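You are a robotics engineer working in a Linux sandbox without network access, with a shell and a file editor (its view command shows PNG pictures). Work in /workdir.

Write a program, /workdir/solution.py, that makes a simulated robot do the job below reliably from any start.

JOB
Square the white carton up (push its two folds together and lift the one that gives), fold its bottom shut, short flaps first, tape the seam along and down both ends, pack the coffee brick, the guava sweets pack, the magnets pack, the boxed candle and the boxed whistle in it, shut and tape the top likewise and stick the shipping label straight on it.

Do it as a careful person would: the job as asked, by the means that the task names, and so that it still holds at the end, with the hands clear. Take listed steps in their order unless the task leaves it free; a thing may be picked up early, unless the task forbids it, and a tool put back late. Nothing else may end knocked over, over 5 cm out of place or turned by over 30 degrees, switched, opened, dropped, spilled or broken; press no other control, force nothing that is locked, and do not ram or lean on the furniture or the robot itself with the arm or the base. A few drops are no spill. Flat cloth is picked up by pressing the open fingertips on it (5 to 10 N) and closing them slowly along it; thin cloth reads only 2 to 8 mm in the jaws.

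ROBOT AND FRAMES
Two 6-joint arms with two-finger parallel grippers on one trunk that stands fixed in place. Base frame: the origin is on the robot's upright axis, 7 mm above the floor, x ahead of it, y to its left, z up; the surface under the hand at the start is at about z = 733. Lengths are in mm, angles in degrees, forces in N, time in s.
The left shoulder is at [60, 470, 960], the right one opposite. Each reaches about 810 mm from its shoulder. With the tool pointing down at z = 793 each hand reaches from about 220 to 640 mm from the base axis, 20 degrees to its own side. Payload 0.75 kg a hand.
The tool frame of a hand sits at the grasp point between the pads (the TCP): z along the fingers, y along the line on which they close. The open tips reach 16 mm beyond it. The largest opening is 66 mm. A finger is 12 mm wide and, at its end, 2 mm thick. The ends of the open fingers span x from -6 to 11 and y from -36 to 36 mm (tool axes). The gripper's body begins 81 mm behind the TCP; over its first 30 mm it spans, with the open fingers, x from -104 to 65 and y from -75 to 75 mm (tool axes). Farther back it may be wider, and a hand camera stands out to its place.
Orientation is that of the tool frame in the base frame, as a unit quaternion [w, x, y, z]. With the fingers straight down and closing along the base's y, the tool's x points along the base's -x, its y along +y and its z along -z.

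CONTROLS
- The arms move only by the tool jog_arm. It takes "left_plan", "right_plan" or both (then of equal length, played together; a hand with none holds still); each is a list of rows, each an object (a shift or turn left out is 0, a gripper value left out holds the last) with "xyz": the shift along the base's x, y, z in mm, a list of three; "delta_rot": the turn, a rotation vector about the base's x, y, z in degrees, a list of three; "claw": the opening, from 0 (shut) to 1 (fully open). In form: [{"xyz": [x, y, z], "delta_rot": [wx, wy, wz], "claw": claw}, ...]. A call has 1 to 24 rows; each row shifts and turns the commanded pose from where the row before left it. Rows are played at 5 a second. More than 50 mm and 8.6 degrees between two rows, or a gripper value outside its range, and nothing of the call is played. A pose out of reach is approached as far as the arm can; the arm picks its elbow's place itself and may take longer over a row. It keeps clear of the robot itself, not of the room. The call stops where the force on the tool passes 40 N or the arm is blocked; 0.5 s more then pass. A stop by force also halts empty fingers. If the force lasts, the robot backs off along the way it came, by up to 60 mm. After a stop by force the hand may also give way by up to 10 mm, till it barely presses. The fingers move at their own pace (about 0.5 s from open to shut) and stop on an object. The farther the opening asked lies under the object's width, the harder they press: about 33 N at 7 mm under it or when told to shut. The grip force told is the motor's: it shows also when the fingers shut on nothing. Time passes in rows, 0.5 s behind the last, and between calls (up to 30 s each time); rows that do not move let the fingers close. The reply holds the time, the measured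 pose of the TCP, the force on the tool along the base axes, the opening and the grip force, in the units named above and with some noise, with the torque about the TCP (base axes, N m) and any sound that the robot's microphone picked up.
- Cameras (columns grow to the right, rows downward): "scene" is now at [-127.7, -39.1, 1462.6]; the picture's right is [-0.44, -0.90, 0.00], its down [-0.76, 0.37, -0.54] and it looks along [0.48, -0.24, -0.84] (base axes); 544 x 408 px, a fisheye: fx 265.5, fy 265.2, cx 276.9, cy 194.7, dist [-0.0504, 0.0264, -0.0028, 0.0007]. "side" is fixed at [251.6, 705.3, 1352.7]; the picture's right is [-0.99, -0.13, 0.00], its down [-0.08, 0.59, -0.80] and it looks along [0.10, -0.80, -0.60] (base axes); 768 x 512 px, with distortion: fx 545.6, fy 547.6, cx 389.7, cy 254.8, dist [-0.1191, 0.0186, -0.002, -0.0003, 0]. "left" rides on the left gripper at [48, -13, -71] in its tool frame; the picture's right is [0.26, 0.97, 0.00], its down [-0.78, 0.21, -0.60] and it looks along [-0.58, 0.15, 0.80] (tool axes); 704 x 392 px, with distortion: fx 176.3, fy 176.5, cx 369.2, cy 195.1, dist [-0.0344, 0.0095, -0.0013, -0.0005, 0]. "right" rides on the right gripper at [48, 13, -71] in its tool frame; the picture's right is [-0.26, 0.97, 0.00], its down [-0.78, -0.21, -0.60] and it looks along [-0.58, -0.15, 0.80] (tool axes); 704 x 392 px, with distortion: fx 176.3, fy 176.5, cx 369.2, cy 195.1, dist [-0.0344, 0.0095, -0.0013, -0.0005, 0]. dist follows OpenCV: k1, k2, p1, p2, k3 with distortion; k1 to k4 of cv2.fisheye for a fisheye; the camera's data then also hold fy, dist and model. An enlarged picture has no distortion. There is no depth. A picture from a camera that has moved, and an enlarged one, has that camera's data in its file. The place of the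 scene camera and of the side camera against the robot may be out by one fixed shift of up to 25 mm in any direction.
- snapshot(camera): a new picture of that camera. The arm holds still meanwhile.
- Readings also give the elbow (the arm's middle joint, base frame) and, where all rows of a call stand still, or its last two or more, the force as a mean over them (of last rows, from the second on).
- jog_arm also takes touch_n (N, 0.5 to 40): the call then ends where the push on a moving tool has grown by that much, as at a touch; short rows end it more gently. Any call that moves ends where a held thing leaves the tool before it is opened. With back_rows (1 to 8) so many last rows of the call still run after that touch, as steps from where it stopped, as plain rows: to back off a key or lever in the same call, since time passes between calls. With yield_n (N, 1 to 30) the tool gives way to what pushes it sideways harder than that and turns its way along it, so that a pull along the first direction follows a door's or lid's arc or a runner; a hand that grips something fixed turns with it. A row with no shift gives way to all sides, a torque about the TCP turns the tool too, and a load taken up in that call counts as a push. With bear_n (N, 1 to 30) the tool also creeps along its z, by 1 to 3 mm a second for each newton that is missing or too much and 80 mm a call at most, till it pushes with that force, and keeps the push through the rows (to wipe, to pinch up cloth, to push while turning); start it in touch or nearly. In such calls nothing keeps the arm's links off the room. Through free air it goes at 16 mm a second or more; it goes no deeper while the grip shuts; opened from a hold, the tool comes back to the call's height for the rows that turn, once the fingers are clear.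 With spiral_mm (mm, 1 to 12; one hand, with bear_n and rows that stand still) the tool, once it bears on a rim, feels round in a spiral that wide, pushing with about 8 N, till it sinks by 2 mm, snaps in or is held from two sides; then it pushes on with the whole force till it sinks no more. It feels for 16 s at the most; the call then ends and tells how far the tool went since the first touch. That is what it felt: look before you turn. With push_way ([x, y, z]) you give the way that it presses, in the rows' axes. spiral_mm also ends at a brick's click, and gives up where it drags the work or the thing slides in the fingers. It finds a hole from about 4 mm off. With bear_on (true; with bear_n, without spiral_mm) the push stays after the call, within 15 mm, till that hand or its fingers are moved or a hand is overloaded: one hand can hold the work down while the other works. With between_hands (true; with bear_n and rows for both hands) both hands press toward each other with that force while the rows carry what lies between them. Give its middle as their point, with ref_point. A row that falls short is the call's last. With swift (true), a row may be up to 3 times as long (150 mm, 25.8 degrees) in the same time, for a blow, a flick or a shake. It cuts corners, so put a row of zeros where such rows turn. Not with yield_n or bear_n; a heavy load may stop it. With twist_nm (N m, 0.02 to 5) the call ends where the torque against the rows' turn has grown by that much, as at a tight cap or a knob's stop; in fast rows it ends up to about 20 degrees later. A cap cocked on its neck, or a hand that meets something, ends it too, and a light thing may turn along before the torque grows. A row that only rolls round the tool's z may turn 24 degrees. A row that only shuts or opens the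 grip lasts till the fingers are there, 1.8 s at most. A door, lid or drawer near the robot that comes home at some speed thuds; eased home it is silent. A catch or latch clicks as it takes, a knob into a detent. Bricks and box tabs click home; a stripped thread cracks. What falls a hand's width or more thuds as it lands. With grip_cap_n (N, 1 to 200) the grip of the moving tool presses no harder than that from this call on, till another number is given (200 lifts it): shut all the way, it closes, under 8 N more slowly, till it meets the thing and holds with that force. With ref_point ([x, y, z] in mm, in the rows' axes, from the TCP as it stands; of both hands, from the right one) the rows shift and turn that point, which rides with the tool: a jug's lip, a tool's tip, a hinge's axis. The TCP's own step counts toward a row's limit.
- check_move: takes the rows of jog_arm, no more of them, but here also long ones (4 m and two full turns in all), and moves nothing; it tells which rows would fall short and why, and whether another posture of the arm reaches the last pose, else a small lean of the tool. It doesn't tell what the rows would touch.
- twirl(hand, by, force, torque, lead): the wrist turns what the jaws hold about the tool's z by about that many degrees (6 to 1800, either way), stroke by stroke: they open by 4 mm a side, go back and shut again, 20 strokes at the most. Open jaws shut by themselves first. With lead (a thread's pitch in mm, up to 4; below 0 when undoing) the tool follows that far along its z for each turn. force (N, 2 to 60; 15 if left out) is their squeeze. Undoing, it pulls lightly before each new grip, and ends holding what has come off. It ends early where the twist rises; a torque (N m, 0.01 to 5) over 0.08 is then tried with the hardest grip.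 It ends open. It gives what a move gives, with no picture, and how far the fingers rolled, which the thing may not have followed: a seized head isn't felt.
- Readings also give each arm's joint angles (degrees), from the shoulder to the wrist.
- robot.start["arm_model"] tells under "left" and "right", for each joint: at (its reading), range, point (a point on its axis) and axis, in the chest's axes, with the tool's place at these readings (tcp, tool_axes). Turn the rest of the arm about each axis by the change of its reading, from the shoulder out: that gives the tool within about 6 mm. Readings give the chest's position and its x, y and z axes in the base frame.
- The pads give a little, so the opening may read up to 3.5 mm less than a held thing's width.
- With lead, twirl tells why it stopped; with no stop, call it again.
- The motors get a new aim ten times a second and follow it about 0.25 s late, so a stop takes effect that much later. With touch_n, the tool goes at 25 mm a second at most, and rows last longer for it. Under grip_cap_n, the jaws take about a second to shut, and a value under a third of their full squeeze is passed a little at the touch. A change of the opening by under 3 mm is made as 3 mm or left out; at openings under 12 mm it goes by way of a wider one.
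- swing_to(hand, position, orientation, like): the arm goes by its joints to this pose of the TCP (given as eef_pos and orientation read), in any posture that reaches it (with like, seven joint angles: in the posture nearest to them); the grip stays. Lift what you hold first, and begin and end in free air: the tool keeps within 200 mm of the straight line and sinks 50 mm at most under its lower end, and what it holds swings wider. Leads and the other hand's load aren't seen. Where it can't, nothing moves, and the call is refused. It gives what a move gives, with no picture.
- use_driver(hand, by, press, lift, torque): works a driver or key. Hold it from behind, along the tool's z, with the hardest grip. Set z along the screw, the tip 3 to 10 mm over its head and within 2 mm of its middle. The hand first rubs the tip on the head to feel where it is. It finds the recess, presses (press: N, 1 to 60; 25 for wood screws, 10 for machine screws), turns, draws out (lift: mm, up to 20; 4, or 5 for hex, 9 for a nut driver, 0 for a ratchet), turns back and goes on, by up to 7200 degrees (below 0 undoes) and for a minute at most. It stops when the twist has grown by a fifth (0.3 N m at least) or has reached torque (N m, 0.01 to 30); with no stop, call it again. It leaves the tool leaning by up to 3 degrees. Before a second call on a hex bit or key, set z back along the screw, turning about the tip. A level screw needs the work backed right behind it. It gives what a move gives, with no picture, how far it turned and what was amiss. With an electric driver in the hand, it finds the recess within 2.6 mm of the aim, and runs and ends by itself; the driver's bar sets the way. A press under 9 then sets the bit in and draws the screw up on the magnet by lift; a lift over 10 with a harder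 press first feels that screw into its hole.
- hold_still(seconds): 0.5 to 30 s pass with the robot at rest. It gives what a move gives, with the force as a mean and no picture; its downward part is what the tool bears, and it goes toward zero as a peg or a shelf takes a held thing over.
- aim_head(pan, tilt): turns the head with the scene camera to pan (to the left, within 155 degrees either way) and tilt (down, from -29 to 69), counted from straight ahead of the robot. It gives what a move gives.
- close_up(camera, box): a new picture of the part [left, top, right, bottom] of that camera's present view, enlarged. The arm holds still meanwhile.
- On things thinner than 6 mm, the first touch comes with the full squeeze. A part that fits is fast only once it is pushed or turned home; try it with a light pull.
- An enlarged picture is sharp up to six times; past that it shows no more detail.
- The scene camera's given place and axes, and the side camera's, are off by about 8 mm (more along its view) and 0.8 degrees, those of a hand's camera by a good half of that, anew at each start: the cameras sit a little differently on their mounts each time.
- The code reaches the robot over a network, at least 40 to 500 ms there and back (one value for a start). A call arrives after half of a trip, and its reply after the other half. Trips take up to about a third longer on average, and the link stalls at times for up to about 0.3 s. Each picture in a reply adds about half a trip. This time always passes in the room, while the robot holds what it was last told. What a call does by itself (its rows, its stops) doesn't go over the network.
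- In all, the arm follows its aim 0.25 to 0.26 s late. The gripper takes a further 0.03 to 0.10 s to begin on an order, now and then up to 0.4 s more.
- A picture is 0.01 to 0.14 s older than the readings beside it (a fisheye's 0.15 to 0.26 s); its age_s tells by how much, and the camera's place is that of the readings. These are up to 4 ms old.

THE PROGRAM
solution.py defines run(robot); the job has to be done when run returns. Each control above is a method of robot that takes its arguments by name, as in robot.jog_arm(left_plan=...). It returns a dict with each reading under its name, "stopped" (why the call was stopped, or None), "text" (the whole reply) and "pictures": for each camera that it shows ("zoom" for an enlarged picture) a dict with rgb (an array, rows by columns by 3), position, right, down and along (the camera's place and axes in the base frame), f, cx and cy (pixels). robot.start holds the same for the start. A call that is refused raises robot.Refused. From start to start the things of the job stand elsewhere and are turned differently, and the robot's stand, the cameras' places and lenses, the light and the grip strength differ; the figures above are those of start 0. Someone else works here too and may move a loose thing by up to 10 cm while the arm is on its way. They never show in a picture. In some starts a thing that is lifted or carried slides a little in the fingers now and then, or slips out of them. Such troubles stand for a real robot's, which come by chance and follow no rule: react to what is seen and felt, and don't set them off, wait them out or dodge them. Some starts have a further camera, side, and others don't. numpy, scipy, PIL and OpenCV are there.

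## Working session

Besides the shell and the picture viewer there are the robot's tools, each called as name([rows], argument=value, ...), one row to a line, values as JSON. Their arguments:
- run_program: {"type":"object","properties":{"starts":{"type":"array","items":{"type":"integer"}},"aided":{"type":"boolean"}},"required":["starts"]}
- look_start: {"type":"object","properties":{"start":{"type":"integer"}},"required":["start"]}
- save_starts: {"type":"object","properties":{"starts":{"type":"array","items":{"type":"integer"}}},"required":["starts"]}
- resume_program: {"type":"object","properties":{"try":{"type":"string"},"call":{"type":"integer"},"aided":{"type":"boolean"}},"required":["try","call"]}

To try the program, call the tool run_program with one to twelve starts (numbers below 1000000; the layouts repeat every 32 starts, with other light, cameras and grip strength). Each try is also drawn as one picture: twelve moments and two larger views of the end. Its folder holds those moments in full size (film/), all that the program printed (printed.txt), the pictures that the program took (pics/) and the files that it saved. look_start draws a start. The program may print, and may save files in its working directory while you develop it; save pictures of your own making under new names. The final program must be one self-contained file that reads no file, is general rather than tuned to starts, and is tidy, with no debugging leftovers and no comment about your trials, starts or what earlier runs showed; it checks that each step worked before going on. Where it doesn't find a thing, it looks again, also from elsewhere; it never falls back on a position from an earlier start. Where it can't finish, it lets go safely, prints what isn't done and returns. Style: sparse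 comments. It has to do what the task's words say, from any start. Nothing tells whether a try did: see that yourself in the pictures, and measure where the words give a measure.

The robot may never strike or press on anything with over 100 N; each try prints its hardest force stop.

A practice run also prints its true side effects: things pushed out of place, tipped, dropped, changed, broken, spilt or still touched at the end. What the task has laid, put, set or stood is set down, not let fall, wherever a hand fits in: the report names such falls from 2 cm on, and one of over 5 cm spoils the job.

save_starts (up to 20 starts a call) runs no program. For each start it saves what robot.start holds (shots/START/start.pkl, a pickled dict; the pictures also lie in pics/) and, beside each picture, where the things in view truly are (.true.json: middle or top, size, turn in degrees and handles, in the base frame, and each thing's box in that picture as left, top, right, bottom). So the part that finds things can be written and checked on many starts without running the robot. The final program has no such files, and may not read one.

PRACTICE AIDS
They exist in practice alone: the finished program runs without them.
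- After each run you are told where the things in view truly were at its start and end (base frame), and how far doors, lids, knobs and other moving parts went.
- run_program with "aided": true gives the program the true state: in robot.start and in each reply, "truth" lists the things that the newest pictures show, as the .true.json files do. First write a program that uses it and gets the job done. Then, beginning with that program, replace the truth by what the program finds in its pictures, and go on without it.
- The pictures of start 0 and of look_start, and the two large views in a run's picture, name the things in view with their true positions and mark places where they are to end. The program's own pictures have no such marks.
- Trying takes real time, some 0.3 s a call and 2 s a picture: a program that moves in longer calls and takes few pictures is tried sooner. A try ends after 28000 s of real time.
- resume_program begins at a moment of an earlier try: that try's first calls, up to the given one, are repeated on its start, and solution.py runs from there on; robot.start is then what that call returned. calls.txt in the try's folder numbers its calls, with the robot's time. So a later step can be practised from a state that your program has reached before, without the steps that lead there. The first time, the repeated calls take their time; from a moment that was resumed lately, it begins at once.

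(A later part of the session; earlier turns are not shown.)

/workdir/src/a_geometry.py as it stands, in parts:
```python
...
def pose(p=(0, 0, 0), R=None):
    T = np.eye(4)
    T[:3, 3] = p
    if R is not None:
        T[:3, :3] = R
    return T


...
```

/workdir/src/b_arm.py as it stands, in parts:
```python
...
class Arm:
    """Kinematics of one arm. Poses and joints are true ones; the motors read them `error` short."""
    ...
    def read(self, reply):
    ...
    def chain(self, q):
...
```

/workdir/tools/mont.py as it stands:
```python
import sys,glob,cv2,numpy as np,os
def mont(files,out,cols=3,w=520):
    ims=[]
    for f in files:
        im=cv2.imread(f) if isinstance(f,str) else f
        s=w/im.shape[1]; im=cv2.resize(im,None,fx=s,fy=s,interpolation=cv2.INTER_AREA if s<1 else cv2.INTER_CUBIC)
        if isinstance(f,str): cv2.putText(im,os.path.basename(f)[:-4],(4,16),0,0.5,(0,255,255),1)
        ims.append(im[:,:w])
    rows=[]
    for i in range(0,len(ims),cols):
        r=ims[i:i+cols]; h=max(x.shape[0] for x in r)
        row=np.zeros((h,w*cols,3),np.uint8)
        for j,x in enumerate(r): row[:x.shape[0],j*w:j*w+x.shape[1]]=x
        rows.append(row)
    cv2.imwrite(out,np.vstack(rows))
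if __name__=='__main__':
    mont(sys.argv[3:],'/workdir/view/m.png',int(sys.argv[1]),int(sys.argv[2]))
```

```bash
cd /workdir && cat src/o_carry.py src/n_square.py; cat exp/full.py exp/lib1.py; cat tools/s.sh tools/l.sh
```

```text
# ---------------------------------------------------------------- moving the carton

LYING, STANDING, UPRIGHT = HALF_WIDTH + BOARD / 2, HALF_HEIGHT + FLAP, HALF_HEIGHT + BOARD / 2


def carton_pose(x, y, z, head, roll=0):
    return pose([x, y, z], rz(head) @ rx(roll))


def place_of(C):
    return vec(*C[:2, 3], heading(C[:3, 0]))


def moved_to(C, place):
    return pose([*place[:2], C[2, 3]], rz(place[2] - heading(C[:3, 0])) @ C[:3, :3])


def distance_from(C, place):
    return norm(offset(C, moved_to(C, place)) * [1, 1, 0, 0, 0, 4])


def wall_grip(C, side, spot, turn, off=0):
    """Both fingertips on an end wall. They hold only when the fingers are nearly square to it."""
    R = C[:3, :3] @ rx(turn) @ axes(-side * X, -side * Y)
    return fingertip(apply(C, [side * (HALF_LENGTH + BOARD + off), *spot]), R @ ry(-9 * R[2, 0]))


def carry_course(table, start, goal):
    height = table + 215
    corners = [start, [*start[:2], height, *start[3:]], [*goal[:2], height, *goal[3:]], goal + 15 * np.eye(5)[2], goal]
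    course = [start]
    for a, b, pace in zip(corners, np.array(corners[1:]), (1, 1.4, 1, 0.25)):
        course += list(np.linspace(a, b, int(max(norm((b - a)[:3]) / 16, norm((b - a)[3:]) / 5) / pace) + 2)[1:])
    return [carton_pose(*state) for state in course]


def carry(job, goal, spot, opening):
    """Lifts the carton by its end walls and sets it down at goal (x, y, z, heading, roll)."""
    body, C = job.body, job.carton

    def plan():
        return carry_course(job.table, vec(*C[:3, 3], heading(C[:3, 0]), 90 * round(C[2, 1])), vec(*goal))

    def both(poses, offs=None):
        body.play(*[stroke(a, [wall_grip(T, a.side, spot, turns[a], off) for T in poses for off in offs or [0]],
                           push=None if offs else [pushing(-8 * a.side * T[:3, 0]) for T in poses]) for a in body.arms], learn=False)

    course, turns, entries = plan(), {}, []
    for arm in body.arms:
        def way(turn):
            return [wall_grip(C, arm.side, spot, turn, 30)] + [wall_grip(T, arm.side, spot, turn) for T in course[::-3][::-1]]
        (turns[arm],), q = easiest(arm, way, [range(0, 360, 15)], job.room("carton"), opening)
        entries.append((arm, q, opening))
    job.fly(*entries)
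    C = job.see_carton()
    course = plan()
    both([C], (30, 30))
    body.settle(*body.arms, within=2.5)
    both([C], (24, 18, 12, 8, 4, 0))
    both([C] + course)
    job.carton = course[-1]
    both(course[-1:], (0, 5, 12, 20, 30))


def stand_up(job):
    x, y, head = job.places["work"]
    if lying(job.carton):
        carry(job, [x, y, job.table + STANDING, head, 0], (8, 0), OPENING)
        job.see_carton(anywhere=True)


def turn_over(job):
    x, y, head = job.places["packing"]
    if not lying(job.carton) and not job.lower.any():
        carry(job, [x, y, job.table + LYING, head, -90], (-40, 5), 50)
        job.see_carton(anywhere=True)
    if lying(job.carton):
        carry(job, [x + 10, y, job.table + UPRIGHT, head, -180], (-40, -26), 50)
        job.carton, job.skew = job.carton @ pose(R=rx(180)), -job.skew
        job.upper, job.lower = np.zeros(4), np.full(4, 90.0)
        job.see_carton(anywhere=True)


def rim_pinch(side, lean, turn, height=0):
    """The fingers on either face of an upright long flap, from above."""
    return fingertip([side * 80, side * HALF_WIDTH, STANDING - 28 + height], ry(side * lean) @ rz(turn) @ DOWN)


def drag_open_carton(job, place):
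    body, C = job.body, job.carton
    holds, entries = {}, []
    for arm in body.arms:
        def way(*hold):
            return [C @ rim_pinch(arm.side, *hold, 50)] + [T @ rim_pinch(arm.side, *hold) for T in (C, moved_to(C, place))]
        hold, q = easiest(arm, way, [(15, 30, 45), (0, 180)], job.room("carton"), 50)
        holds[arm] = partial(rim_pinch, arm.side, *hold)
        entries.append((arm, q, 50))
    job.fly(*entries)
    C = job.see_carton()
    course = [C] + between(C, moved_to(C, place), 8, 1.5)
    body.lines(*[(a, C @ holds[a]()) for a in body.arms], step=12)
    body.play(*[Stroke(a, [a.aim] * 4, 0) for a in body.arms], learn=False, grip_cap_n=200)
    if min(a.width for a in body.arms) < 1:
        raise Failed("a hand missed the carton's flap")
    body.play(*[stroke(a, [T @ holds[a]() for T in course]) for a in body.arms], learn=False)
    job.carton = course[-1]
    body.play(*[Stroke(a, [a.aim] * 3, 50) for a in body.arms], learn=False)
    body.lines(*[(a, job.carton @ holds[a](55)) for a in body.arms], step=15)


def slide_carton(job, place):
    """The hands press on the flat or the shut carton and take it along. It takes both to turn it."""
    body, C = job.body, job.carton
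    height, force, half = (10, 12, 170) if job.skew > 45 else (2 * UPRIGHT, 16, 95)

    def way(along, turn, lean):
        press = fingertip([along, 0, 0], rz(turn) @ ry(lean) @ DOWN)
        start, end = [carton_pose(*at[:2], job.table + height, at[2]) @ press for at in (place_of(C), place)]
        return from_above(start, 45) + from_above(end, 45)[::-1]

    def best(arm, spots):
        ways = ranked(arm, way, (spots, range(0, 360, 45), (-10, 10)), job.room("carton")[1:], OPENING)
        return max(ways, key=lambda w: w[0] - abs(w[1][0] - spots[0]) / 15, default=[-99])

    ways = {a: best(a, a.side * half * vec(0.8, 1)) for a in body.arms if half > 150 and abs(place[2] - place_of(C)[2]) > 2}
    if not ways or min(w[0] for w in ways.values()) < 0:
        place = *place[:2], place_of(C)[2]
        ways = dict([max([(a, best(a, (0, -40, 40, -80, 80))) for a in body.arms], key=lambda w: w[1][0])])
    if min(w[0] for w in ways.values()) < -5:
        raise Failed("no hand reaches to slide the carton")
    log("plan slide", [(a.name, w[:2]) for a, w in ways.items()])
    job.fly(*[(a, ways[a][2] if a in ways else PARKED, OPENING) for a in body.arms])
    C = job.see_carton()
    ways = {a: way(*w[1]) for a, w in ways.items()}
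    body.lines(*[(a, w[1]) for a, w in ways.items()], step=10, learn=False)
    body.play(*[Stroke(a, [a.aim] * 2, push=pushing(-force * Z)) for a in ways])
    goals = {a: nudged(a.pose, offset(w[1], w[2])) for a, w in ways.items()}
    for _ in range(4):
        short = {a: offset(a.pose, goals[a]) * [1, 1, 0, 0, 0, 1] for a in ways}
        rows = int(max(map(norm, short.values())) / 7 + 0.5)
        paths = {a: a.track([nudged(a.target, short[a] * k) for k in np.linspace(0, 1, rows + 1)]) for a in ways}
        if not rows or any(path is None for path in paths.values()):
            break
        body.play(*[Stroke(a, paths[a], push=pushing(-force * Z)) for a in ways])
    job.carton = moved_to(C, place)
    body.lines(*[(a, w[3]) for a, w in ways.items()])


def bring(job, move, place, within):
    for _ in range(3):
        if distance_from(job.carton, place) <= within:
            return
        move(job, place)
        job.see_carton(anywhere=True)
    if distance_from(job.carton, place) > 2 * within:
        raise Failed("the carton does not come to its place")
# ---------------------------------------------------------------- squaring the carton up

FLAT = 88.0


def ground_frame(C, skew):
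    """The middle of the wall that a lying carton rests on: x away from the robot, y to the left."""
    return C @ pose(hinge(1, 1, skew)[:3, 3] * [1, 1, 0] + BOARD / 2 * Y, np.stack([-Z, X, -Y], 1))


def fold_pin(y, z, lean=26):
    """The shut left fingers at the left fold."""
    return pose([0, y, z], rx(-lean) @ rz(-90) @ DOWN) @ pose([1.5, 0, -TIP])


def fold_hook(y, z):
    """The outer finger of the open right hand."""
    return fingertip([0, y, z], rx(22) @ DOWN, -33)


def tip_on_fold(angle):
    return fold_hook(-120 - 174 * cos(angle), 3.5 + 174 * sin(angle))


def astride_fold(angle, off=0):
    return fold_hook(-124 - off - 174 * cos(angle) + np.interp(angle, [2, 70, 90], [22, 7, 0]), max(4, 174 * sin(angle) - 19))


def lock_push(head, pitch, roll, height, fold, off=0):
    """The shut left fingers on the left bottom flap of the lying carton."""
    point = apply(inv(ground_frame(np.eye(4), 0)), on_flap(0, fold, (off, -height, 72)))
    return fingertip(point, pointing(-head - (95 - fold) / 95 * (80 - head) / 2, pitch, roll))


LOCK_CHOICES = (40, 55, 70), (5, 20, 35), (-90, -60, -30, 0, 30, 60, 90), (-55, -25, 15)


def square_up(job):
    """Opens the flat carton, and creases its left bottom flap, which then keeps it square."""
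    body, (left, right) = job.body, job.body.arms
    F = ground_frame(job.carton, job.skew)

    def pressure(angle, force):
        return force * F[:3, :3] @ vec(0, cos(angle), -sin(angle))

    def swing_up(way, start, end, rows, force):
        angles = np.linspace(start, end, rows)
        forces = [pressure(a * (0.415 if way is tip_on_fold else 1), force) for a in angles]
        strokes = [stroke(right, [F @ way(a) for a in angles], push=[pushing(f, (3, -33, TIP)) for f in forces])]
        pins = [fold_pin(120, pin_height + np.interp(a, [78, 88], [0, 26]), np.interp(a, [45, 75, 88], [26, 35, 52])) for a in angles]
        strokes.append(stroke(left, [F @ T for T in pins], push=[pushing(f * [-1, -1, 0] - 4 * Z) for f in forces]))
        body.play(*strokes)
        trace_square(job, F, end, tips())

    def tips():
        return apply(inv(F) @ left.pose, [-1.5, 0, TIP]), apply(inv(F) @ right.pose, [3.3, -33, TIP])

    job.fly((left, [F @ fold_pin(132, 60), F @ fold_pin(116, 0)], 0),
            (right, [F @ T for T in (fold_hook(-325, 60 + 174 * cos(job.skew)), tip_on_fold(2), tip_on_fold(70), astride_fold(97))], OPENING))
    F = ground_frame(job.see_carton(), job.skew)
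    body.lines((left, F @ fold_pin(134, 20)), (right, F @ fold_hook(-303, 18)), step=12)
    body.lines((left, F @ fold_pin(134, 7)), (right, F @ fold_hook(-303, 5)), step=4)
    body.touch_down(left, right)
    pin, hook = tips()
    F, pin_height = shifted(F, (hook[2] - 0.7) * Z), pin[2] - hook[2] + 0.7
    log("touch", pin[2], hook[2])
    body.lines((left, F @ fold_pin(134, pin_height)), (right, F @ fold_hook(-303, 8.5)), step=3, learn=False)
    body.settle(right, within=1)
    F = F @ pose([0, tips()[1][1] + 294, 0])
    body.line(left, F @ fold_pin(116, pin_height), step=4, push=pushing(pressure(0, -5) - 3 * Z))
    if job.skew > 75:
        for stage in (1.6, 1.6, 2, 17), (1.6, 14, 6, 17), (14, 35, 6, 10):
            swing_up(tip_on_fold, *stage)
        if norm(np.subtract(*tips())) < 381:
            raise Failed("the carton's fold slipped off the finger")
        swing_up(tip_on_fold, 35, 72, 8, 6)
        down = zip(np.linspace(70, 15, 10), np.linspace(0, -20, 10))
        body.play(stroke(right, [F @ shifted(tip_on_fold(angle), off * Y) for angle, off in down]), learn=False)
        body.line(right, F @ astride_fold(14, 45), F @ astride_fold(12, 25), step=8)
    body.line(right, F @ astride_fold(12), step=5, learn=False)
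    for stage in (12, 45, 10, 3), (45, 68, 7, 4), (68, 97, 11, 12), (97, 92, 3, 18):
        swing_up(astride_fold, *stage)
    body.line(left, F @ fold_pin(140, 45, 52), F @ fold_pin(185, 110, 40))
    job.carton, job.skew = F @ inv(ground_frame(np.eye(4), 0)), 0
    F = ground_frame(job.see_carton(), job.skew)
    if abs(job.skew) > 7:
        raise Failed("the carton did not come square")
    lock_square(job)
    body.line(right, F @ shifted(astride_fold(91), vec(0, -10, 15)), F @ shifted(astride_fold(91), vec(0, -40, 60)), step=10)
    job.see_carton()
    if abs(job.skew) > 12:
        raise Failed("the carton did not stay square")


def lock_square(job):
    body, left = job.body, job.body.left
    F, boxes = ground_frame(job.carton, job.skew), carton_boxes(job.carton)
    choice, q = easiest(left, lambda *c: [F @ lock_push(*c, *at) for at in ((0, 30), (0,), (45,), (90,))], LOCK_CHOICES,
                        job.room("carton") + boxes[:1] + boxes[2:], 0)
    job.fly((left, q, 0))
    body.line(left, F @ lock_push(*choice, 0, 10))
    body.play(stroke(left, [F @ lock_push(*choice, fold) for fold in np.linspace(0, 90, 22)]), learn=False)
    trace_flaps(job, "lock")
    body.play(stroke(left, [F @ lock_push(*choice, fold, off) for fold, off in np.linspace((86, 8), (0, 30), 16)]), learn=False)
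    job.upper[0] = 44
def main(robot,st):
    if st is None:
        b=Body(robot); job=TJob(b,calibrate(b)); job.survey(); gauge(job); choose_places(job); log('plan',job.places); k=0; checkpoint('survey',(b,job,0))
    else: b,job,k=st
    for k in range(k,STOP):
        attempt(job,STEPS[k][1],TRIES); checkpoint(STEPS[k][0],(b,job,k+1))
def tgun(guess):
    g=SPY.T['red tape gun']; c=np.array(g['centre'])
    if g['tilt']<2: return pose(c,rz(g['yaw']))@pose([0,0,-29])
    h=np.array(g['handles'][0])
    M=Rotation.align_vectors([c-h,guess[:3,1]],[[93,17,0],[0,1,0]])[0].as_matrix()
    return pose(c,M)@pose([0,0,-29])
def tfolds(K):
    C=tframe(); M=inv(K)@C; up,lo=np.zeros(4),np.zeros(4)
    for n,d in(('left',X),('back',Y),('right',-X),('front',-Y)):
        for e,s in(('top',1),('bottom',-1)):
            k=int(round(heading(M[:3,:3]@d)/90))%4; a=SPY.T.get(f'{n} {e} flap',{}).get('now',0)
            if s*M[2,2]>0: up[k]=a
            else: lo[-k%4]=a
    return up,lo
def nearframe(K):
    C=tframe(); C=min((C@pose(R=M) for M in(rx(0),rx(180),ry(180),rz(180))),key=lambda T:norm(offset(K,T)[3:])); return C
def overlay(p,sets,k=1,text=''):
    im=cv2.resize(p.rgb[...,::-1],None,fx=k,fy=k,interpolation=cv2.INTER_CUBIC)
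    for solids,poses in sets:
        e=edge_evidence(p,solids,poses,2)
        if e:
            P=np.array(poses)[e[0]]; uv=p.project((P[:,:3,:3]@e[1][...,None])[...,0]+P[:,:3,3])
            for u,n,v in zip(uv,e[2],e[3][:,1:4].max(1)):
                t=n[::-1]*[1,-1]*2.5; cv2.line(im,tuple(np.int32(((u-t+.5)*k-.5)*16)),tuple(np.int32(((u+t+.5)*k-.5)*16)),(0,255,0) if v>.55 else (255,0,255),1,cv2.LINE_AA,4)
    cv2.putText(im,text,(3,34),0,.55,(0,255,255)); return im
_FITS={}; _fit=fit; _sure=sure; _LOOKS=[]; _RATIO=[]; _OV=[]
def fit(pictures,solids,model,*a,**k):
    x,f,n=_fit(pictures,solids,model,*a,**k); _FITS[f,n]=(pictures,solids,model(x)); return x,f,n
def sure(f,n,*a,**k):
    r=_sure(f,n,*a,**k); _RATIO.append('%d/%d%s'%(f,n,'' if r else '!'))
    if (f,n) in _FITS:
        P,S,T=_FITS[f,n]; _OV.extend(overlay(p,[(S,T)],text=_RATIO[-1]) for p in P)
    _FITS.clear(); return r
def fresh(n): return SPY.T[n] if n in SPY.fresh else None
def d2(T,t,add=0,per=180): return '(%.0f %.0f %.0f; %.1f)'%(*(T[:3,3]-t['centre']),wrap(heading(T[:3,0])-t['yaw']-add,per)) if t else '?'
def versus(s,m,a,r):
    if m=='see_carton':
        K=nearframe(s.carton); d=offset(K,s.carton); return 'at',ii([*s.carton[:2,3],heading(s.carton[:3,0])]),'err',ii(d[[0,1,2,5]]),'skew %.0f'%s.skew,ii(s.upper),angles().split(' at')[0]
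    if m=='see_gun': return d2(r@pose(29*Z),fresh('red tape gun'),0,360),
    if m=='see_label': return d2(r,fresh('shipping label'),90,360),
    if m=='see_thing': return a[0][:9],d2(r[0],fresh(a[0])),ii(r[1][1:])
    if m=='see_held': return a[0][:9],d2(a[1].pose@inv(r),fresh(a[0])),'slid',ii(offset(a[2],r))
    if m=='see_held_gun':
        G=a[0].pose@inv(r); return 'roller err',ii(apply(G,ROLLER)-apply(tgun(G),ROLLER)),'slid',ii(offset(a[1],r)),a[0].width
    if m=='see_held_label': return 'slid',ii(offset(a[0],r)),fresh('shipping label')
    return r,
class TJob(Job):
    def look(s,*a,**k):
        p=Job.look(s,*a,**k); q=Picture(dict(p.data,rgb=p.rgb)); q.pose,q.spheres,q.boxes=p.pose,p.spheres,p.boxes; _LOOKS.append((a[0],q)); return p
def _wrap(m):
    def f(s,*a,**k):
        slim(s.body); before=dumps((s,m,a,k)); _LOOKS.clear(); _RATIO.clear(); _OV.clear(); r=None
        try:
            r=getattr(Job,m)(s,*a,**k); return r
        finally:
            try: v=versus(s,m,a,r) if r is not None else ('FAILED',)
            except Exception as e: v=(repr(e),)
            log(m,*_RATIO,*v)
            if _LOOKS: keep(m,before,list(_LOOKS))
            for i,im in enumerate(_OV): cv2.imwrite('o_%04d_%d.jpg'%(SPY.n,i),im)
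    setattr(TJob,m,f)
for _m in dir(Job):
    if _m.startswith('see_'): _wrap(_m)
def trace_square(job,F,end,tips):
    L,R=job.body.arms; log('sq',end,angles().split(' B')[0],'tips',*[t[1:] for t in tips],'d %.0f'%norm(tips[0]-tips[1]),'F',ii(L.force),ii(R.force))
def trace_gun(job,grip):
    R=job.body.right; K=inv(job.lid); G=R.pose@inv(grip)
    log('aim',ii(apply(K@R.target@inv(grip),ROLLER)),'read',ii(apply(K@G,ROLLER)),'true' if 'red tape gun' in SPY.fresh else '?',ii(apply(K@tgun(G),ROLLER)),'F',ii(K[:3,:3]@R.force),R.width,ii(offset(job.carton,kframe())[[0,1,5]]))
def trace_thing(job,n,place,arm):
    t=SPY.T[n]; log(n,'' if n in SPY.fresh else '?','in K',ii(apply(inv(job.carton),t['centre'])),'want',ii(apply(inv(job.carton),place[:3,3])),'yaw',wrap(t['yaw']-heading(job.carton[:3,0]),180),'tilt',t['tilt'],'e',ii(err(arm)),arm.width,'carton',ii(offset(job.carton,kframe())[[0,1,5]]))
def trace_flaps(job,t):
    L,R=job.body.arms; log(t,angles().split(' at')[0],ii(offset(job.carton,kframe())[[0,1,2,5]]),'e',ii(err(L)[:3]),ii(err(R)[:3]),'F',ii(L.force),ii(R.force),L.width,R.width)
def trace_label(job,t):
    b=job.body; L,R=b.arms; l=SPY.T['shipping label']; K=inv(job.lid); log(t,'' if 'shipping label' in SPY.fresh else '?',apply(K,l['centre']),'yaw %.0f'%wrap(l['yaw']+90-heading(job.lid[:3,0]),180),'tilt',l['tilt'],vec(*l['foot_top_z'])-job.lid[2,3],'tips',ii(apply(K@L.pose,[3,0,16])),ii(apply(K@R.pose,[3,0,16])),'F',ii(L.force),ii(R.force),R.width,{k:v for k,v in l.items() if k not in('name','centre','size','yaw','tilt','foot_top_z')})
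def trace_tape(job,pictures,cover):
    log('tape',ii(100*np.array(cover))); keep('tape',job.lid,[(dict(p.data,rgb=p.rgb),p.pose) for p in pictures])
    s=np.arange(-200,200,.5); u=np.arange(-50,50,.5)[:,None]; e=np.maximum(np.abs(s)-124,0)
    P=apply(job.lid,np.stack([-np.clip(s,-124,124)+0*u,u+0*s,-e+0*u],-1)); im=np.where((s<-124)[:,None],pictures[1].sample(P),np.where((s>124)[:,None],pictures[2].sample(P),pictures[0].sample(P)))[...,::-1].copy()
    im[100,::6]=255,255,0; im[::6,[72,112,152,648,688,728]]=255,255,0; cv2.imwrite('v_%04d_tape.jpg'%SPY.n,im)
#!/bin/bash
# summary of runs: last checkpoint + troubles
for d in /workdir/runs/$1*; do echo "== $(basename $d) $(grep CHECKPOINT $d/log.txt | tail -${2:-2} | awk '{printf "%s:%s ",$4,$1}')"; grep -E "TROUBLE|GAVE UP [^F]|FAILED|thud" $d/log.txt | sed -E 's/^([0-9]+) t[0-9]+/\1/; s/TROUBLE //; s/a move was stopped: //; s/; the commanded pose is now the measured one//; s/\(the readings are from after the stop\)//; s/([a-z_>]+):[0-9]+>/\1>/g' | cut -c1-${W:-190} | head -${N:-7}; done
#!/bin/bash
# l.sh runglob [tail] [grep]
for d in /workdir/runs/$1*; do echo "== $(basename $d)"; grep -E "${3:-.}" $d/log.txt | grep -v "END real" | sed -E 's/^([0-9]+) t[0-9]+/\1/; s/np.float64//g; s/^ line ([0-9]+), in ([a-z_<>]+)\|[^|]*\|/ in \2 /; s/<run_path>.//; s/ +/ /g' | tail -${2:-12} | cut -c1-${W:-170}; done
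```

```bash
cd /workdir && cat exp/harness.py | head -100; awk '$1>=366 && $1<=402' runs/090_start40/log.txt | cut -c1-220 | head -50; ls runs/090_start40 | head -5; ls runs/090_start40 | grep -E "o_0(39|40)"
```

```text
# ================= development harness
import pickle, io, base64, zlib, time, traceback, json
np.set_printoptions(precision=1,suppress=True,linewidth=220)
_LOG=[]; _PICS=[]; _TRACE=[]
def ii(v): return '('+' '.join('%d'%round(x) for x in v)+')'
def _fmt(a):
    if isinstance(a,(float,np.floating)): return '%.2f'%a
    return str(a)
def log(*a): _LOG.append('%d t%.0f '%(SPY.n,SPY.t)+' '.join(map(_fmt,a)))
def gauged(t,G):
    t=dict(t)
    for k in('centre','pivot','handles'):
        if k in t: t[k]=apply(G,t[k]).round(1).tolist()
    if 'yaw' in t: t['yaw']=round(float(t['yaw']+heading(G[:3,0])),1)
    return t
def gauge(job):
    A=np.array([job.things[n][0][:3,3] for n in THINGS]+[job.label[:3,3],apply(job.gun,29*Z)]); B=np.array([SPY.T[n]['centre'] for n in [*THINGS,'shipping label','red tape gun']])
    a,b=A-A.mean(0),B-B.mean(0); M=rz(atan2(np.cross(b,a)[:,2].sum(),(a*b)[:,:2].sum())); G=pose(A.mean(0)-M@B.mean(0),M)
    SPY.T={k:gauged(t,G) for k,t in SPY.T.items()}; SPY.T['gauge']={'T':G}; log('gauge',G[:3,3],heading(M[:,0]),'worst',np.abs(apply(G,B)-A).max())
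class Spy:
    def __init__(s,robot,n=0):
        s._r=robot; s.start=robot.start; s.Refused=robot.Refused; s.n=n; s.T={'right wall':{'now':2}}; s.fresh=set(); s.t=robot.start.get('time_s',0); s.note(robot.start)
    def note(s,r):
        if r.get('truth'): s.fresh={t['name'].replace('white carton ','') for t in r['truth']}
        for t in r.get('truth') or []: s.T[t['name'].replace('white carton ','')]=gauged(t,s.T.get('gauge',{}).get('T',np.eye(4)))
    def __getattr__(s,k):
        if k.startswith('__'): raise AttributeError(k)
        def f(**kw):
            r=getattr(s._r,k)(**kw); s.n+=1; s.note(r); s.t=r.get('time_s',s.t); s.last=r
            _TRACE.append((s.n,k,{a:b for a,b in r.items() if a not in('pictures','text')},kw))
            if k not in('snapshot','close_up'):
                x=[l for l in r['text'].split('\n') if not l.startswith(('left_','right_','chest','head','time','left joints','right joints','stops so far'))]
                if x: log('TEXT',x)
            return r
        return f
class _P(pickle.Pickler):
    def persistent_id(s,o):
        if isinstance(o,Spy): return '@spy'
        if isinstance(o,type) and globals().get(o.__name__) is o and o.__module__==__name__: return o.__name__
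class _U(pickle.Unpickler):
    def persistent_load(s,n): return SPY if n=='@spy' else globals()[n]
def dumps(o):
    f=io.BytesIO(); _P(f).dump(o); return zlib.compress(f.getvalue(),3)
def loads(b): return _U(io.BytesIO(zlib.decompress(b))).load()
def checkpoint(name,state):
    SPY.hold_still(seconds=.5); slim(state[0]); state[1].overview=[]
    open('ck_%s_%d.pkl'%(name,SPY.n),'wb').write(dumps((state,SPY.T))); log('CHECKPOINT',name,'real %.0f'%(time.time()-_T0))
def keep(name,*o): open('kp_%04d_%s.pkl'%(SPY.n,name),'wb').write(dumps((o,{k:SPY.T[k] for k in SPY.fresh})))
def shot(b,name,cam='side',at=None,size=300):
    if cam=='side':
        if at is None: rgb=SPY.snapshot(camera='side')['pictures']['side']['rgb']
        else:
            v=b.views['side']; uv=np.clip(v.project(box_corners([size*.6]*3)+at),0,[768,512])
            rgb=SPY.close_up(camera='side',box=[int(x) for x in np.r_[uv.min(0),uv.max(0)]])['pictures']['zoom']['rgb']
    else: rgb=(b.snapshot(cam) if at is None else b.close_up(cam,box_corners([size*.6]*3)+at)).rgb
    cv2.imwrite('v_%04d_%s.jpg'%(SPY.n,name),np.array(rgb,np.uint8)[...,::-1])
def angles():
    n=['right wall']+[a+' '+b+' flap' for b in('bottom','top') for a in('left','right','front','back')]
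    v=['%d'%round(SPY.T[k]['now'])+('' if k in SPY.fresh else '?') if k in SPY.T else '-' for k in n]
    c=SPY.T.get('white carton',{})
    v[0]=next(('%.0f'%(SPY.T[k]['now'] if k!='back wall' else 180-SPY.T[k]['now']) for k in('right wall','left wall','back wall') if k in SPY.fresh),v[0])
    return 'W%s B[%s] T[%s] at %s y%s t%s%s'%(v[0],' '.join(v[1:5]),' '.join(v[5:]),c.get('centre'),c.get('yaw'),c.get('tilt'),'' if 'white carton' in SPY.fresh else '?')
def run(robot):
    global SPY,_T0
    _T0=time.time(); SPY=Spy(robot,RESUME[1] if RESUME else 0); state=None
    if RESUME:
        state,T=loads(base64.b64decode(RESUME[0])); SPY.T={**T,**SPY.T}
    try: main(SPY,state)
    except Exception as e: log('GAVE UP',repr(e)[:150],where(e)); print(repr(e)[:80])
    log('END real %.0f'%(time.time()-_T0))
    open('log.txt','w').write('\n'.join(_LOG)+'\n'); pickle.dump(_TRACE,open('trace.pkl','wb'))
def where(e): return '>'.join(x.name+':'+str(x.lineno) for x in traceback.extract_tb(e.__traceback__)[1:] if x.name not in('check','play','<genexpr>','f','seek'))
def err(a): return offset(a.target,a.pose)
def slim(b):
    for v in b.views.values(): v.rgb=np.zeros_like(v.rgb); v.data=dict(v.data,rgb=v.rgb)
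def tframe():
    """carton frame from truth: x=left, y=back, z=top"""
    T={k:SPY.T[k] for k in (SPY.fresh if sum('wall' in k or 'flap' in k for k in SPY.fresh)>3 else SPY.T)}; A,B=[],[]
    w=next((T[k]['now'] if k!='back wall' else 180-T[k]['now'] for k in('right wall','left wall','back wall') if k in T),SPY.T['right wall']['now'])
    mid={'left':vec(122,0,0),'right':vec(-122,0,0),'back':vec(-85*cos(w),1.7+85*sin(w),0),'front':vec(85*cos(w),-1.7-85*sin(w),0)}
    for n,m in mid.items():
        k=n+' wall' if n!='front' else 'white carton'; h=46.6 if n in('left','right') else 50.6
        if 'centre' in T.get(k,()): A.append(m); B.append(T[k]['centre'])
        for e,s in(('top',1),('bottom',-1)):
            if f'{n} {e} flap' in T: A.append(m+s*h*Z); B.append(T[f'{n} {e} flap']['pivot'])
    A,B=np.array(A),np.array(B); Rm=Rotation.align_vectors(B-B.mean(0),A-A.mean(0))[0].as_matrix()
    return pose(B.mean(0)-Rm@A.mean(0),Rm)
def report(b,t):
    C=tframe(); log(t,angles().split(' at')[0],ii(C[:3,3]),'h%.0f z%s'%(heading(C[:3,0]),ii(np.degrees(np.arcsin(C[2,:3])))),'e',ii(err(b.left)[:3]),ii(err(b.right)[:3]),'F',ii(b.left.force),ii(b.right.force))
def kframe():
    C=tframe(); h=heading(C[:3,0]); return pose(C[:3,3],rz(135+wrap(h-135,180)))
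def worst(arm,joints,B,w):
    g=np.stack([gaps(*arm_spheres(arm,joints,w),[x]) for x in B],1); i=np.unravel_index(g.argmin(),g.shape)
    return 'gap %.0f at %d/%d box%s sph%d'%(g.min(),i[0],len(joints),ii(B[i[1]][1]),i[2]) if g.min()<10 else ''
368 t692 deep 15.40 (1 0 4)
372 t706 TEXT ['heard: thud', 'stopped in row 22 (right hand): the held thing left the tool; the commanded pose is now the measured one']
372 t706 TROUBLE a move was stopped: stopped in row 22 (right hand): the held thing left the tool; the commanded pose is now the measured one tape_seam:2270>lay_tape:1895>fly:1227>travel:805
378 t715 see_carton 148/166 at (366 -118 108) err (1 -1 1 0) skew 3 (90 45 88 47) W88 B[89 89 46 47] T[0? 0? 0? 2?]
382 t726 see_carton 143/166 at (366 -118 108) err (-1 6 1 0) skew 3 (90 46 89 47) W88? B[89? 89 46 47] T[0? 0? 0? 2?]
383 t726 see_label 58/68 (-1 -1 1; -0.2)
400 t726 see_gun 45/108! 61/155! 44/146! 93/241! 97/288! 70/305! FAILED
401 t726 see_thing 45/45 coffee br (1 3 -0; -0.1) (55 36)
402 t726 see_thing 50/51 guava swe (1 2 -0; 0.2) (50 30)
calls.txt
ck_fold1_339.pkl
ck_room_167.pkl
ck_square_210.pkl
ck_stand_224.pkl
o_0400_0.jpg
o_0400_1.jpg
o_0400_10.jpg
o_0400_11.jpg
o_0400_2.jpg
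o_0400_3.jpg
o_0400_4.jpg
o_0400_5.jpg
o_0400_6.jpg
o_0400_7.jpg
o_0400_8.jpg
o_0400_9.jpg
o_0401_0.jpg
o_0402_0.jpg
o_0403_0.jpg
o_0404_0.jpg
o_0405_0.jpg
```

```bash
cd /workdir && ls runs/090_start40/ | grep -v "^o_\|^kp_"; ls runs/090_start40/film runs/090_start47/film; ls runs | tail -30; python3 - <<'E'
import pickle
for r,lo,hi in(('090_start40',366,402),('090_start47',322,345)):
    T=pickle.load(open(f'runs/{r}/trace.pkl','rb'))
    print(r)
    for n,k,d,kw in T:
        if lo<=n<=hi:
            g=[t for t in d.get('truth') or [] if 'gun' in t['name']]
            c=[t for t in d.get('truth') or [] if t['name']=='white carton']
            print(n,k,d.get('time_s'),d.get('right_eef_pos'),d.get('right_gripper_width'),d.get('right_force'),[(t['centre'],t['yaw'],t['tilt']) for t in g],[(t['centre'],t['yaw']) for t in c], (d.get('stopped') or '')[:50]) if k not in('close_up','snapshot') or n==hi else None
E
```

```text
calls.txt
ck_fold1_339.pkl
ck_room_167.pkl
ck_square_210.pkl
ck_stand_224.pkl
ck_survey_44.pkl
film
film.png
log.txt
pics
printed.txt
solution.py
trace.pkl
runs/090_start40/film:
00_0s.png
01_41s.png
02_68s.png
03_112s.png
04_165s.png
05_242s.png
06_300s.png
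07_416s.png
08_574s.png
09_746s.png
10_830s.png
11_967s.png

runs/090_start47/film:
00_0s.png
01_44s.png
02_71s.png
03_110s.png
04_145s.png
05_206s.png
06_256s.png
07_359s.png
08_446s.png
09_613s.png
10_723s.png
11_804s.png
084_start22
084_start3
084_start7
085_start0
085_start3
085_start4
086_start20
086_start29
086_start3
086_start4
087_start20
087_start29
087_start3
087_start4
088_start20
089_start19
089_start29
089_start4
090_start32
090_start36
090_start38
090_start39
090_start40
090_start41
090_start42
090_start43
090_start46
090_start47
090_start48
090_start51
090_start40
366 jog_arm 689.3 [289.9, 127.2, 1142.9] 27.6 [-3.6, -6.4, -0.5] [([302.0, 111.0, 1058.0], 85.0, 95)] [([285.0, -160.0, 878.0], -71.0)] 
367 jog_arm 690.5 [290.3, 127.7, 1133.9] 27.6 [1.2, 1.8, 2.8] [([302.0, 111.0, 1058.0], 85.0, 95)] [([285.0, -160.0, 878.0], -71.0)] 
368 jog_arm 692.0 [291.9, 127.2, 1134.0] 15.4 [1.2, 0.3, 4.1] [([299.0, 109.0, 1058.0], 86.0, 95)] [([285.0, -160.0, 878.0], -71.0)] 
369 jog_arm 693.5 [289.9, 128.2, 1133.4] 15.4 [0.1, -0.7, -6.2] [([297.0, 110.0, 1058.0], 85.0, 95)] [([285.0, -160.0, 878.0], -71.0)] 
370 jog_arm 695.2 [289.9, 128.3, 1133.4] 15.4 [-0.2, -0.5, -6.7] [([297.0, 110.0, 1058.0], 85.0, 95)] [([285.0, -160.0, 878.0], -71.0)] 
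371 jog_arm 700.9 [436.7, -436.8, 1504.2] 15.4 [7.1, 0.0, 1.0] [([436.0, -375.0, 1445.0], 77.0, 137)] [([285.0, -160.0, 878.0], -71.0)] 
372 jog_arm 706.2 [481.3, -397.1, 1211.4] 0.0 [0.2, -0.5, -0.1] [([558.0, -512.0, 791.0], 108.0, 44)] [([279.0, -141.0, 878.0], -72.0)] stopped in row 22 (right hand): the held thing lef
373 hold_still 707.9 [481.3, -397.2, 1211.4] 0.0 [1.0, -0.6, 0.2] [([558.0, -512.0, 791.0], 108.0, 44)] [([279.0, -141.0, 878.0], -72.0)] 
374 jog_arm 709.2 [481.3, -397.2, 1211.4] 0.0 [0.8, -0.2, 0.9] [([558.0, -512.0, 791.0], 108.0, 44)] [([279.0, -141.0, 878.0], -72.0)] 
375 jog_arm 711.3 [481.3, -397.2, 1211.4] 0.0 [-0.2, 0.5, 0.2] [([558.0, -512.0, 791.0], 108.0, 44)] [([279.0, -141.0, 878.0], -72.0)] 
376 jog_arm 712.8 [481.2, -396.8, 1211.9] 11.9 [1.0, -1.7, 0.5] [([558.0, -512.0, 791.0], 108.0, 44)] [([279.0, -141.0, 878.0], -72.0)] 
377 jog_arm 714.9 [421.2, -413.6, 1220.9] 11.9 [5.0, 2.6, 2.3] [] [([279.0, -141.0, 878.0], -72.0)] 
379 jog_arm 720.6 [421.1, -413.6, 1220.8] 11.9 [5.8, 2.7, 2.3] [] [([279.0, -141.0, 878.0], -72.0)] 
380 swing_to 722.2 [442.9, -523.7, 1188.4] 11.9 [-4.2, -0.8, -4.0] [([558.0, -512.0, 791.0], 108.0, 44)] [([279.0, -141.0, 878.0], -72.0)] 
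381 jog_arm 726.3 [295.8, -484.2, 1101.9] 66.1 [-4.4, 1.0, -4.0] [([558.0, -512.0, 791.0], 108.0, 44)] [([279.0, -141.0, 878.0], -72.0)] 
402 close_up None None None None [([558.0, -512.0, 791.0], 108.0, 44)] [([279.0, -141.0, 878.0], -72.0)] 
090_start47
322 jog_arm 617.7 [297.0, 144.5, 1082.0] 15.5 [-0.6, -4.8, -2.2] [([288.0, 69.0, 1051.0], -70.0, 90)] [([285.0, -162.0, 878.0], -71.0)] 
323 jog_arm 618.8 [297.1, 146.6, 1082.8] 15.5 [-1.3, -12.0, -4.6] [([288.0, 71.0, 1052.0], -70.0, 90)] [([285.0, -162.0, 878.0], -71.0)] 
325 jog_arm 620.9 [308.1, 140.2, 1084.1] 15.5 [0.8, 10.5, -4.7] [([298.0, 65.0, 1053.0], -71.0, 89)] [([285.0, -162.0, 878.0], -71.0)] 
326 jog_arm 625.0 [312.8, 127.7, 1059.9] 15.6 [-0.9, 4.6, -1.0] [([301.0, 53.0, 1027.0], -72.0, 90)] [([298.0, -172.0, 879.0], -66.0)] 
327 jog_arm 628.4 [322.0, 97.6, 1076.0] 15.6 [-1.1, 14.0, -5.5] [([308.0, 29.0, 1032.0], -72.0, 90)] [([298.0, -172.0, 879.0], -66.0)] 
328 jog_arm 632.5 [345.8, 37.2, 1211.1] 15.5 [-0.4, 0.5, -7.4] [([323.0, -6.0, 1147.0], -76.0, 89)] [([298.0, -172.0, 879.0], -66.0)] 
329 jog_arm 634.0 [345.8, 37.2, 1211.2] 15.5 [-0.3, 1.6, -6.9] [([323.0, -6.0, 1147.0], -76.0, 89)] [([298.0, -173.0, 878.0], -66.0)] 
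330 jog_arm 639.6 [382.9, -361.2, 1075.4] 15.0 [-5.8, -2.9, -2.9] [([360.0, -302.0, 1045.0], 71.0, 55)] [([312.0, -187.0, 878.0], -60.0)] 
331 jog_arm 643.5 [480.6, -487.4, 964.0] 15.0 [-6.7, -0.5, -5.1] [([529.0, -451.0, 963.0], 8.0, 33)] [([381.0, -285.0, 878.0], -30.0)] 
332 jog_arm 648.0 [478.8, -490.0, 821.0] 0.0 [-1.2, -0.6, -0.4] [([518.0, -497.0, 770.0], 5.0, 0)] [([381.0, -285.0, 878.0], -30.0)] stopped in row 17 (right hand): the held thing lef
333 hold_still 649.7 [478.8, -490.0, 821.1] 0.0 [-1.0, -0.7, -0.6] [([518.0, -497.0, 770.0], 5.0, 0)] [([381.0, -285.0, 878.0], -30.0)] 
334 jog_arm 651.2 [478.8, -490.0, 821.1] 0.0 [-1.4, -0.6, -1.8] [([518.0, -497.0, 770.0], 5.0, 0)] [([381.0, -285.0, 878.0], -30.0)] 
335 jog_arm 653.4 [478.8, -490.0, 821.1] 0.0 [-1.0, -0.5, -0.7] [([518.0, -497.0, 770.0], 5.0, 0)] [([381.0, -285.0, 878.0], -30.0)] 
336 jog_arm 654.9 [478.7, -490.1, 821.1] 12.1 [-0.8, -0.1, -0.6] [([518.0, -497.0, 770.0], 5.0, 0)] [([381.0, -285.0, 878.0], -30.0)] 
337 jog_arm 657.0 [478.0, -476.5, 886.3] 12.1 [-0.7, -0.9, -3.6] [([518.0, -497.0, 770.0], 5.0, 0)] [([381.0, -285.0, 878.0], -30.0)] 
339 jog_arm 663.0 [477.7, -476.0, 886.8] 12.1 [0.7, -0.6, -4.5] [([518.0, -497.0, 770.0], 5.0, 0)] [([381.0, -285.0, 878.0], -30.0)] 
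340 jog_arm 665.3 [601.1, -486.6, 1037.1] 12.1 [2.5, 0.2, -1.5] [([518.0, -497.0, 770.0], 5.0, 0)] [([381.0, -285.0, 878.0], -30.0)] 
341 swing_to 667.0 [581.3, -394.2, 1148.4] 12.1 [1.2, 0.3, -1.9] [([518.0, -497.0, 770.0], 5.0, 0)] [([381.0, -285.0, 878.0], -30.0)] 
342 jog_arm 671.7 [295.1, -492.0, 1105.3] 66.0 [0.5, 0.2, -3.1] [([518.0, -497.0, 770.0], 5.0, 0)] [([381.0, -285.0, 878.0], -30.0)] 
345 close_up None None None None [([518.0, -497.0, 770.0], 5.0, 0)] [([381.0, -285.0, 878.0], -30.0)] 
```

```bash
cd /workdir && awk '$1>=318 && $1<=333' runs/090_start47/log.txt | cut -c1-200; python3 tools/mont.py 2 640 runs/090_start40/film/09_746s.png runs/090_start40/o_0400_0.jpg runs/090_start47/film/10_723s.png runs/090_start47/film/09_613s.png; cat runs/090_start40/printed.txt | tail -20 | cut -c1-300
```

```text
318 t608 TEXT ['heard: rip']
318 t608 aim (120 0 12) read (115 5 10) true (120 7 11) F (-6 4 2) 15.50 (-1 3 0)
320 t616 aim (144 0 -4) read (143 5 -3) true (150 10 -6) F (0 0 -3) 15.50 (-1 3 0)
324 t619 see_held_gun 89/109 roller err (4 -3 0) slid (1 8 -5 0 -1 -1) 15.50
325 t621 aim (138 0 -4) read (138 -2 -8) true (142 0 -8) F (10 -4 -5) 15.50 (-1 3 0)
326 t625 TEXT ['heard: rip, rip']
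326 t625 aim (128 0 -36) read (127 -1 -34) true (135 5 -37) F (5 -1 -1) 15.60 (9 0 5)
327 t628 TEXT ['heard: rip, snap']
327 t628 aim (128 0 -36) read (130 0 -41) true (138 5 -43) F (14 -4 -6) 15.60 (9 0 5)
328 t632 aim (161 0 70) read (165 -1 67) true (172 1 69) F (1 0 -7) 15.50 (9 0 5)
329 t634 easiest right (0, -12) 13.07 (6 9 100 158 -68 -4) 
332 t648 TEXT ['stopped in row 17 (right hand): the held thing left the tool; the commanded pose is now the measured one']
332 t648 TROUBLE a move was stopped: stopped in row 17 (right hand): the held thing left the tool; the commanded pose is now the measured one tape_seam:2272>return_gun:1946>line:370
Failed('the tape does not stick to the carton')
```

View /workdir/view/m.png

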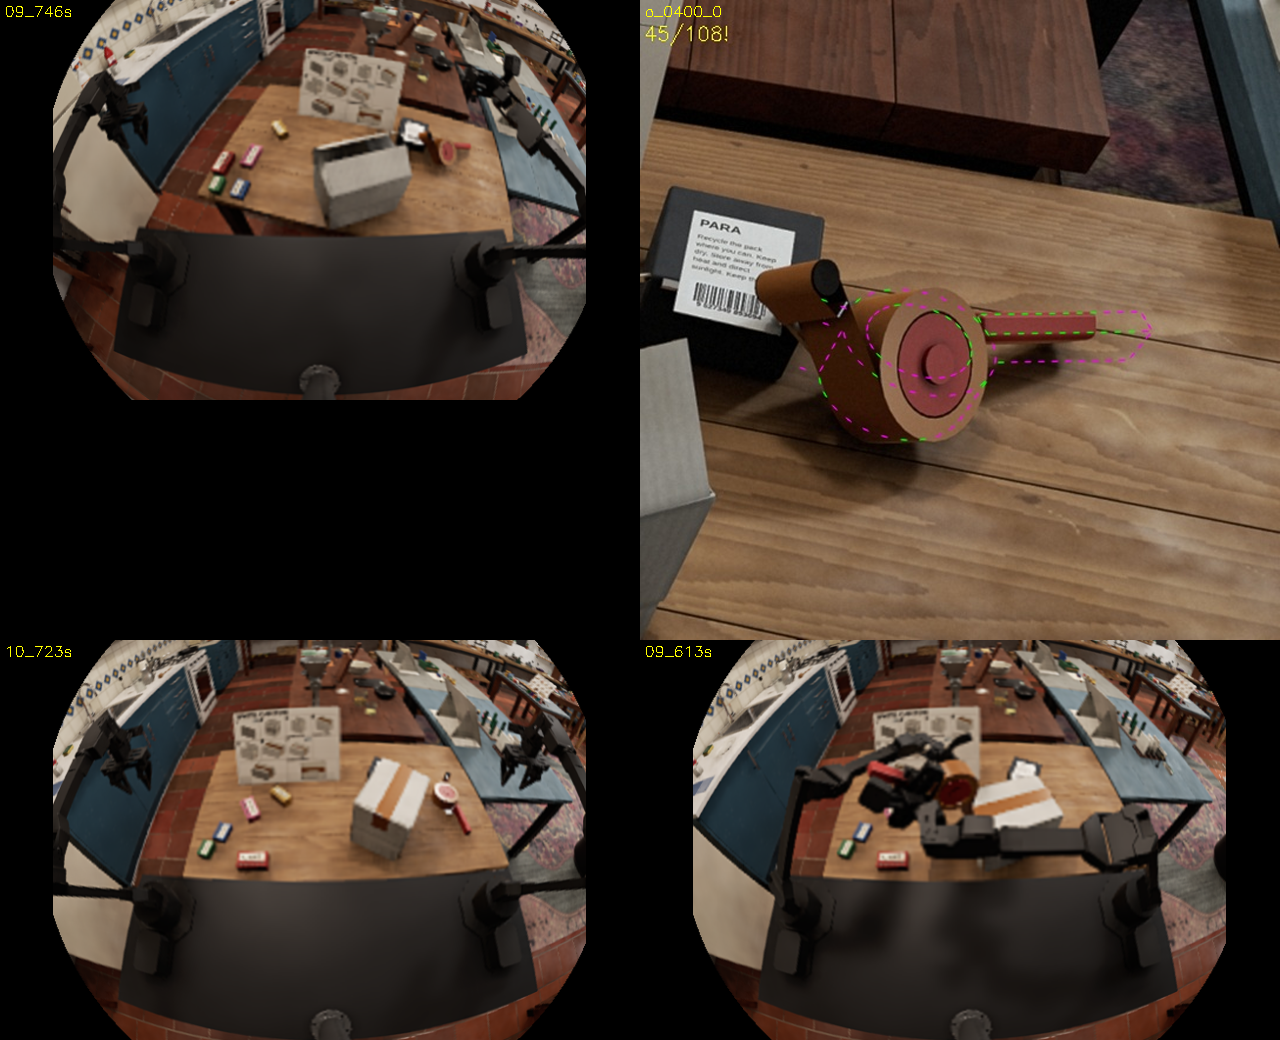

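```bash
cd /workdir && cat load.py | head -30; cat tools/vis.py; python3 - <<'E'
import pickle,numpy as np
exec(open('src/a_geometry.py').read()); exec(open('src/b_arm.py').read()); exec(open('src/e_room.py').read())
np.set_printoptions(precision=0,suppress=True,linewidth=200)
for r,lo,hi in(('090_start47',328,332),('090_start40',370,372)):
    T=pickle.load(open(f'runs/{r}/trace.pkl','rb'))
    for n,k,d,kw in T:
        if lo<=n<=hi:
            a=Arm('right',d); l=Arm('left',d)
            g=[t for t in d.get('truth') or [] if 'gun' in t['name']][0]
            print(n,a.q,'L',l.pose[:3,3],'elbow',d['right_elbow'],'wrist',a.chain(a.q)[3],g.get('foot_top_z'),g['handles'],{k:len(v) for k,v in kw.items()})
E
```

```text
exec(open('/workdir/tools/load.py').read())
def woodof(ps):
    v=np.concatenate([p.rgb.reshape(-1,1,3) for p in ps]); h,s,l=hsv(v); return np.median(v[(h>=10)&(h<=20)&(s>70)&(s<170)&(l>60)],0)
AL,AR=arms()
def prep(p,wood,ql=PARKED,qr=PARKED,wl=66,wr=66,boxes=()):
    p.balanced=np.float32(p.rgb*WOOD/wood); a,b=arm_spheres(AL,ql,wl),arm_spheres(AR,qr,wr); p.spheres=(np.r_[a[0][0],b[0][0]],np.r_[a[1],b[1]]); p.boxes=[PLATFORM,*boxes]; return p
def sheet(ims,n,name='m',k=1):
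    ims=[cv2.resize(i,None,fx=k,fy=k,interpolation=cv2.INTER_AREA) for i in ims]
    h,w=max(i.shape[0] for i in ims),max(i.shape[1] for i in ims); ims=[cv2.copyMakeBorder(i,0,h-i.shape[0],0,w-i.shape[1],0) for i in ims]; ims+=[ims[0]*0]*(-len(ims)%n)
    cv2.imwrite(f'/workdir/view/{name}.png',np.vstack([np.hstack(ims[i:i+n]) for i in range(0,len(ims),n)]))
def again(pat,ims=None):
    """repeats the kept see_* calls with the present code"""
    global SPY
    class S: n=t=0
    for f in sorted(glob.glob('/workdir/runs/'+pat)):
        SPY=S(); (before,looks),SPY.T=loads(open(f,'rb').read()); SPY.fresh=set(SPY.T); SPY.T.setdefault('right wall',{'now':90}); job,m,a,k=loads(before); _RATIO.clear(); _OV.clear()
        def look(c,*_,**__):
            if not looks: raise Failed('no more pictures')
            c,p=looks.pop(0); p.balanced=np.float32(p.rgb*job.body.balance[c]); return p
        job.look=look; job.park=lambda *a:None
        try: v=versus(job,m,a,getattr(Job,m)(job,*a,**k))
        except Failed as e: v=(e,)
        print(f[14:-4].replace('/kp_',' ').replace('start',''),*_RATIO,*v)
        if ims is not None: ims+=_OV
328 [ 76.  15.  78.  88. -51. -94.] L [402. -15. 945.] elbow [92.9, -338.2, 1234.1] wrist [ 165.  -47. 1215.] [985.0, 1308.0] [[314.0, 23.0, 1237.0]] {'right_plan': 17}
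329 [ 76.  15.  78.  88. -51. -94.] L [403. -14. 980.] elbow [92.9, -338.2, 1234.1] wrist [ 165.  -47. 1215.] [985.0, 1308.0] [[314.0, 23.0, 1236.0]] {'left_plan': 4}
330 [ 39.  -7. 103. 143. -85. -48.] L [403. -14. 980.] elbow [76.1, -456.9, 1265.0] wrist [ 308. -269. 1236.] [892.0, 1198.0] [[357.0, -358.0, 1122.0]] {'right_plan': 24}
331 [  7.  10.  98. 157. -67.  -2.] L [403. -14. 980.] elbow [171.0, -456.1, 1245.0] wrist [ 452. -419. 1149.] [850.0, 1076.0] [[452.0, -478.0, 1011.0]] {'right_plan': 16}
332 [  4.  23. 108. 160. -45.   0.] L [403. -14. 980.] elbow [232.0, -457.8, 1211.9] wrist [ 456. -442. 1014.] [741.0, 799.0] [[426.0, -523.0, 770.0]] {'right_plan': 22}
370 [ 57.  28.  79. -63. -48.  60.] L [ 278.  181. 1203.] elbow [165.0, -307.9, 1197.1] wrist [ 320.  -68. 1109.] [901.0, 1214.0] [[279.0, 100.0, 1150.0]] {'left_plan': 5}
371 [  2. -18.  91. -10. -32.  74.] L [ 278.  181. 1203.] elbow [22.1, -472.0, 1262.9] wrist [ 308. -460. 1354.] [1330.0, 1560.0] [[403.0, -453.0, 1490.0]] {'right_plan': 24}
372 [  4. -24. 123. -49. -16.  66.] L [ 278.  181. 1203.] elbow [-5.0, -475.0, 1258.9] wrist [ 290. -453. 1208.] [689.0, 893.0] [[599.0, -596.0, 777.0]] {'right_plan': 22}cat: load.py: No such file or directory
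```

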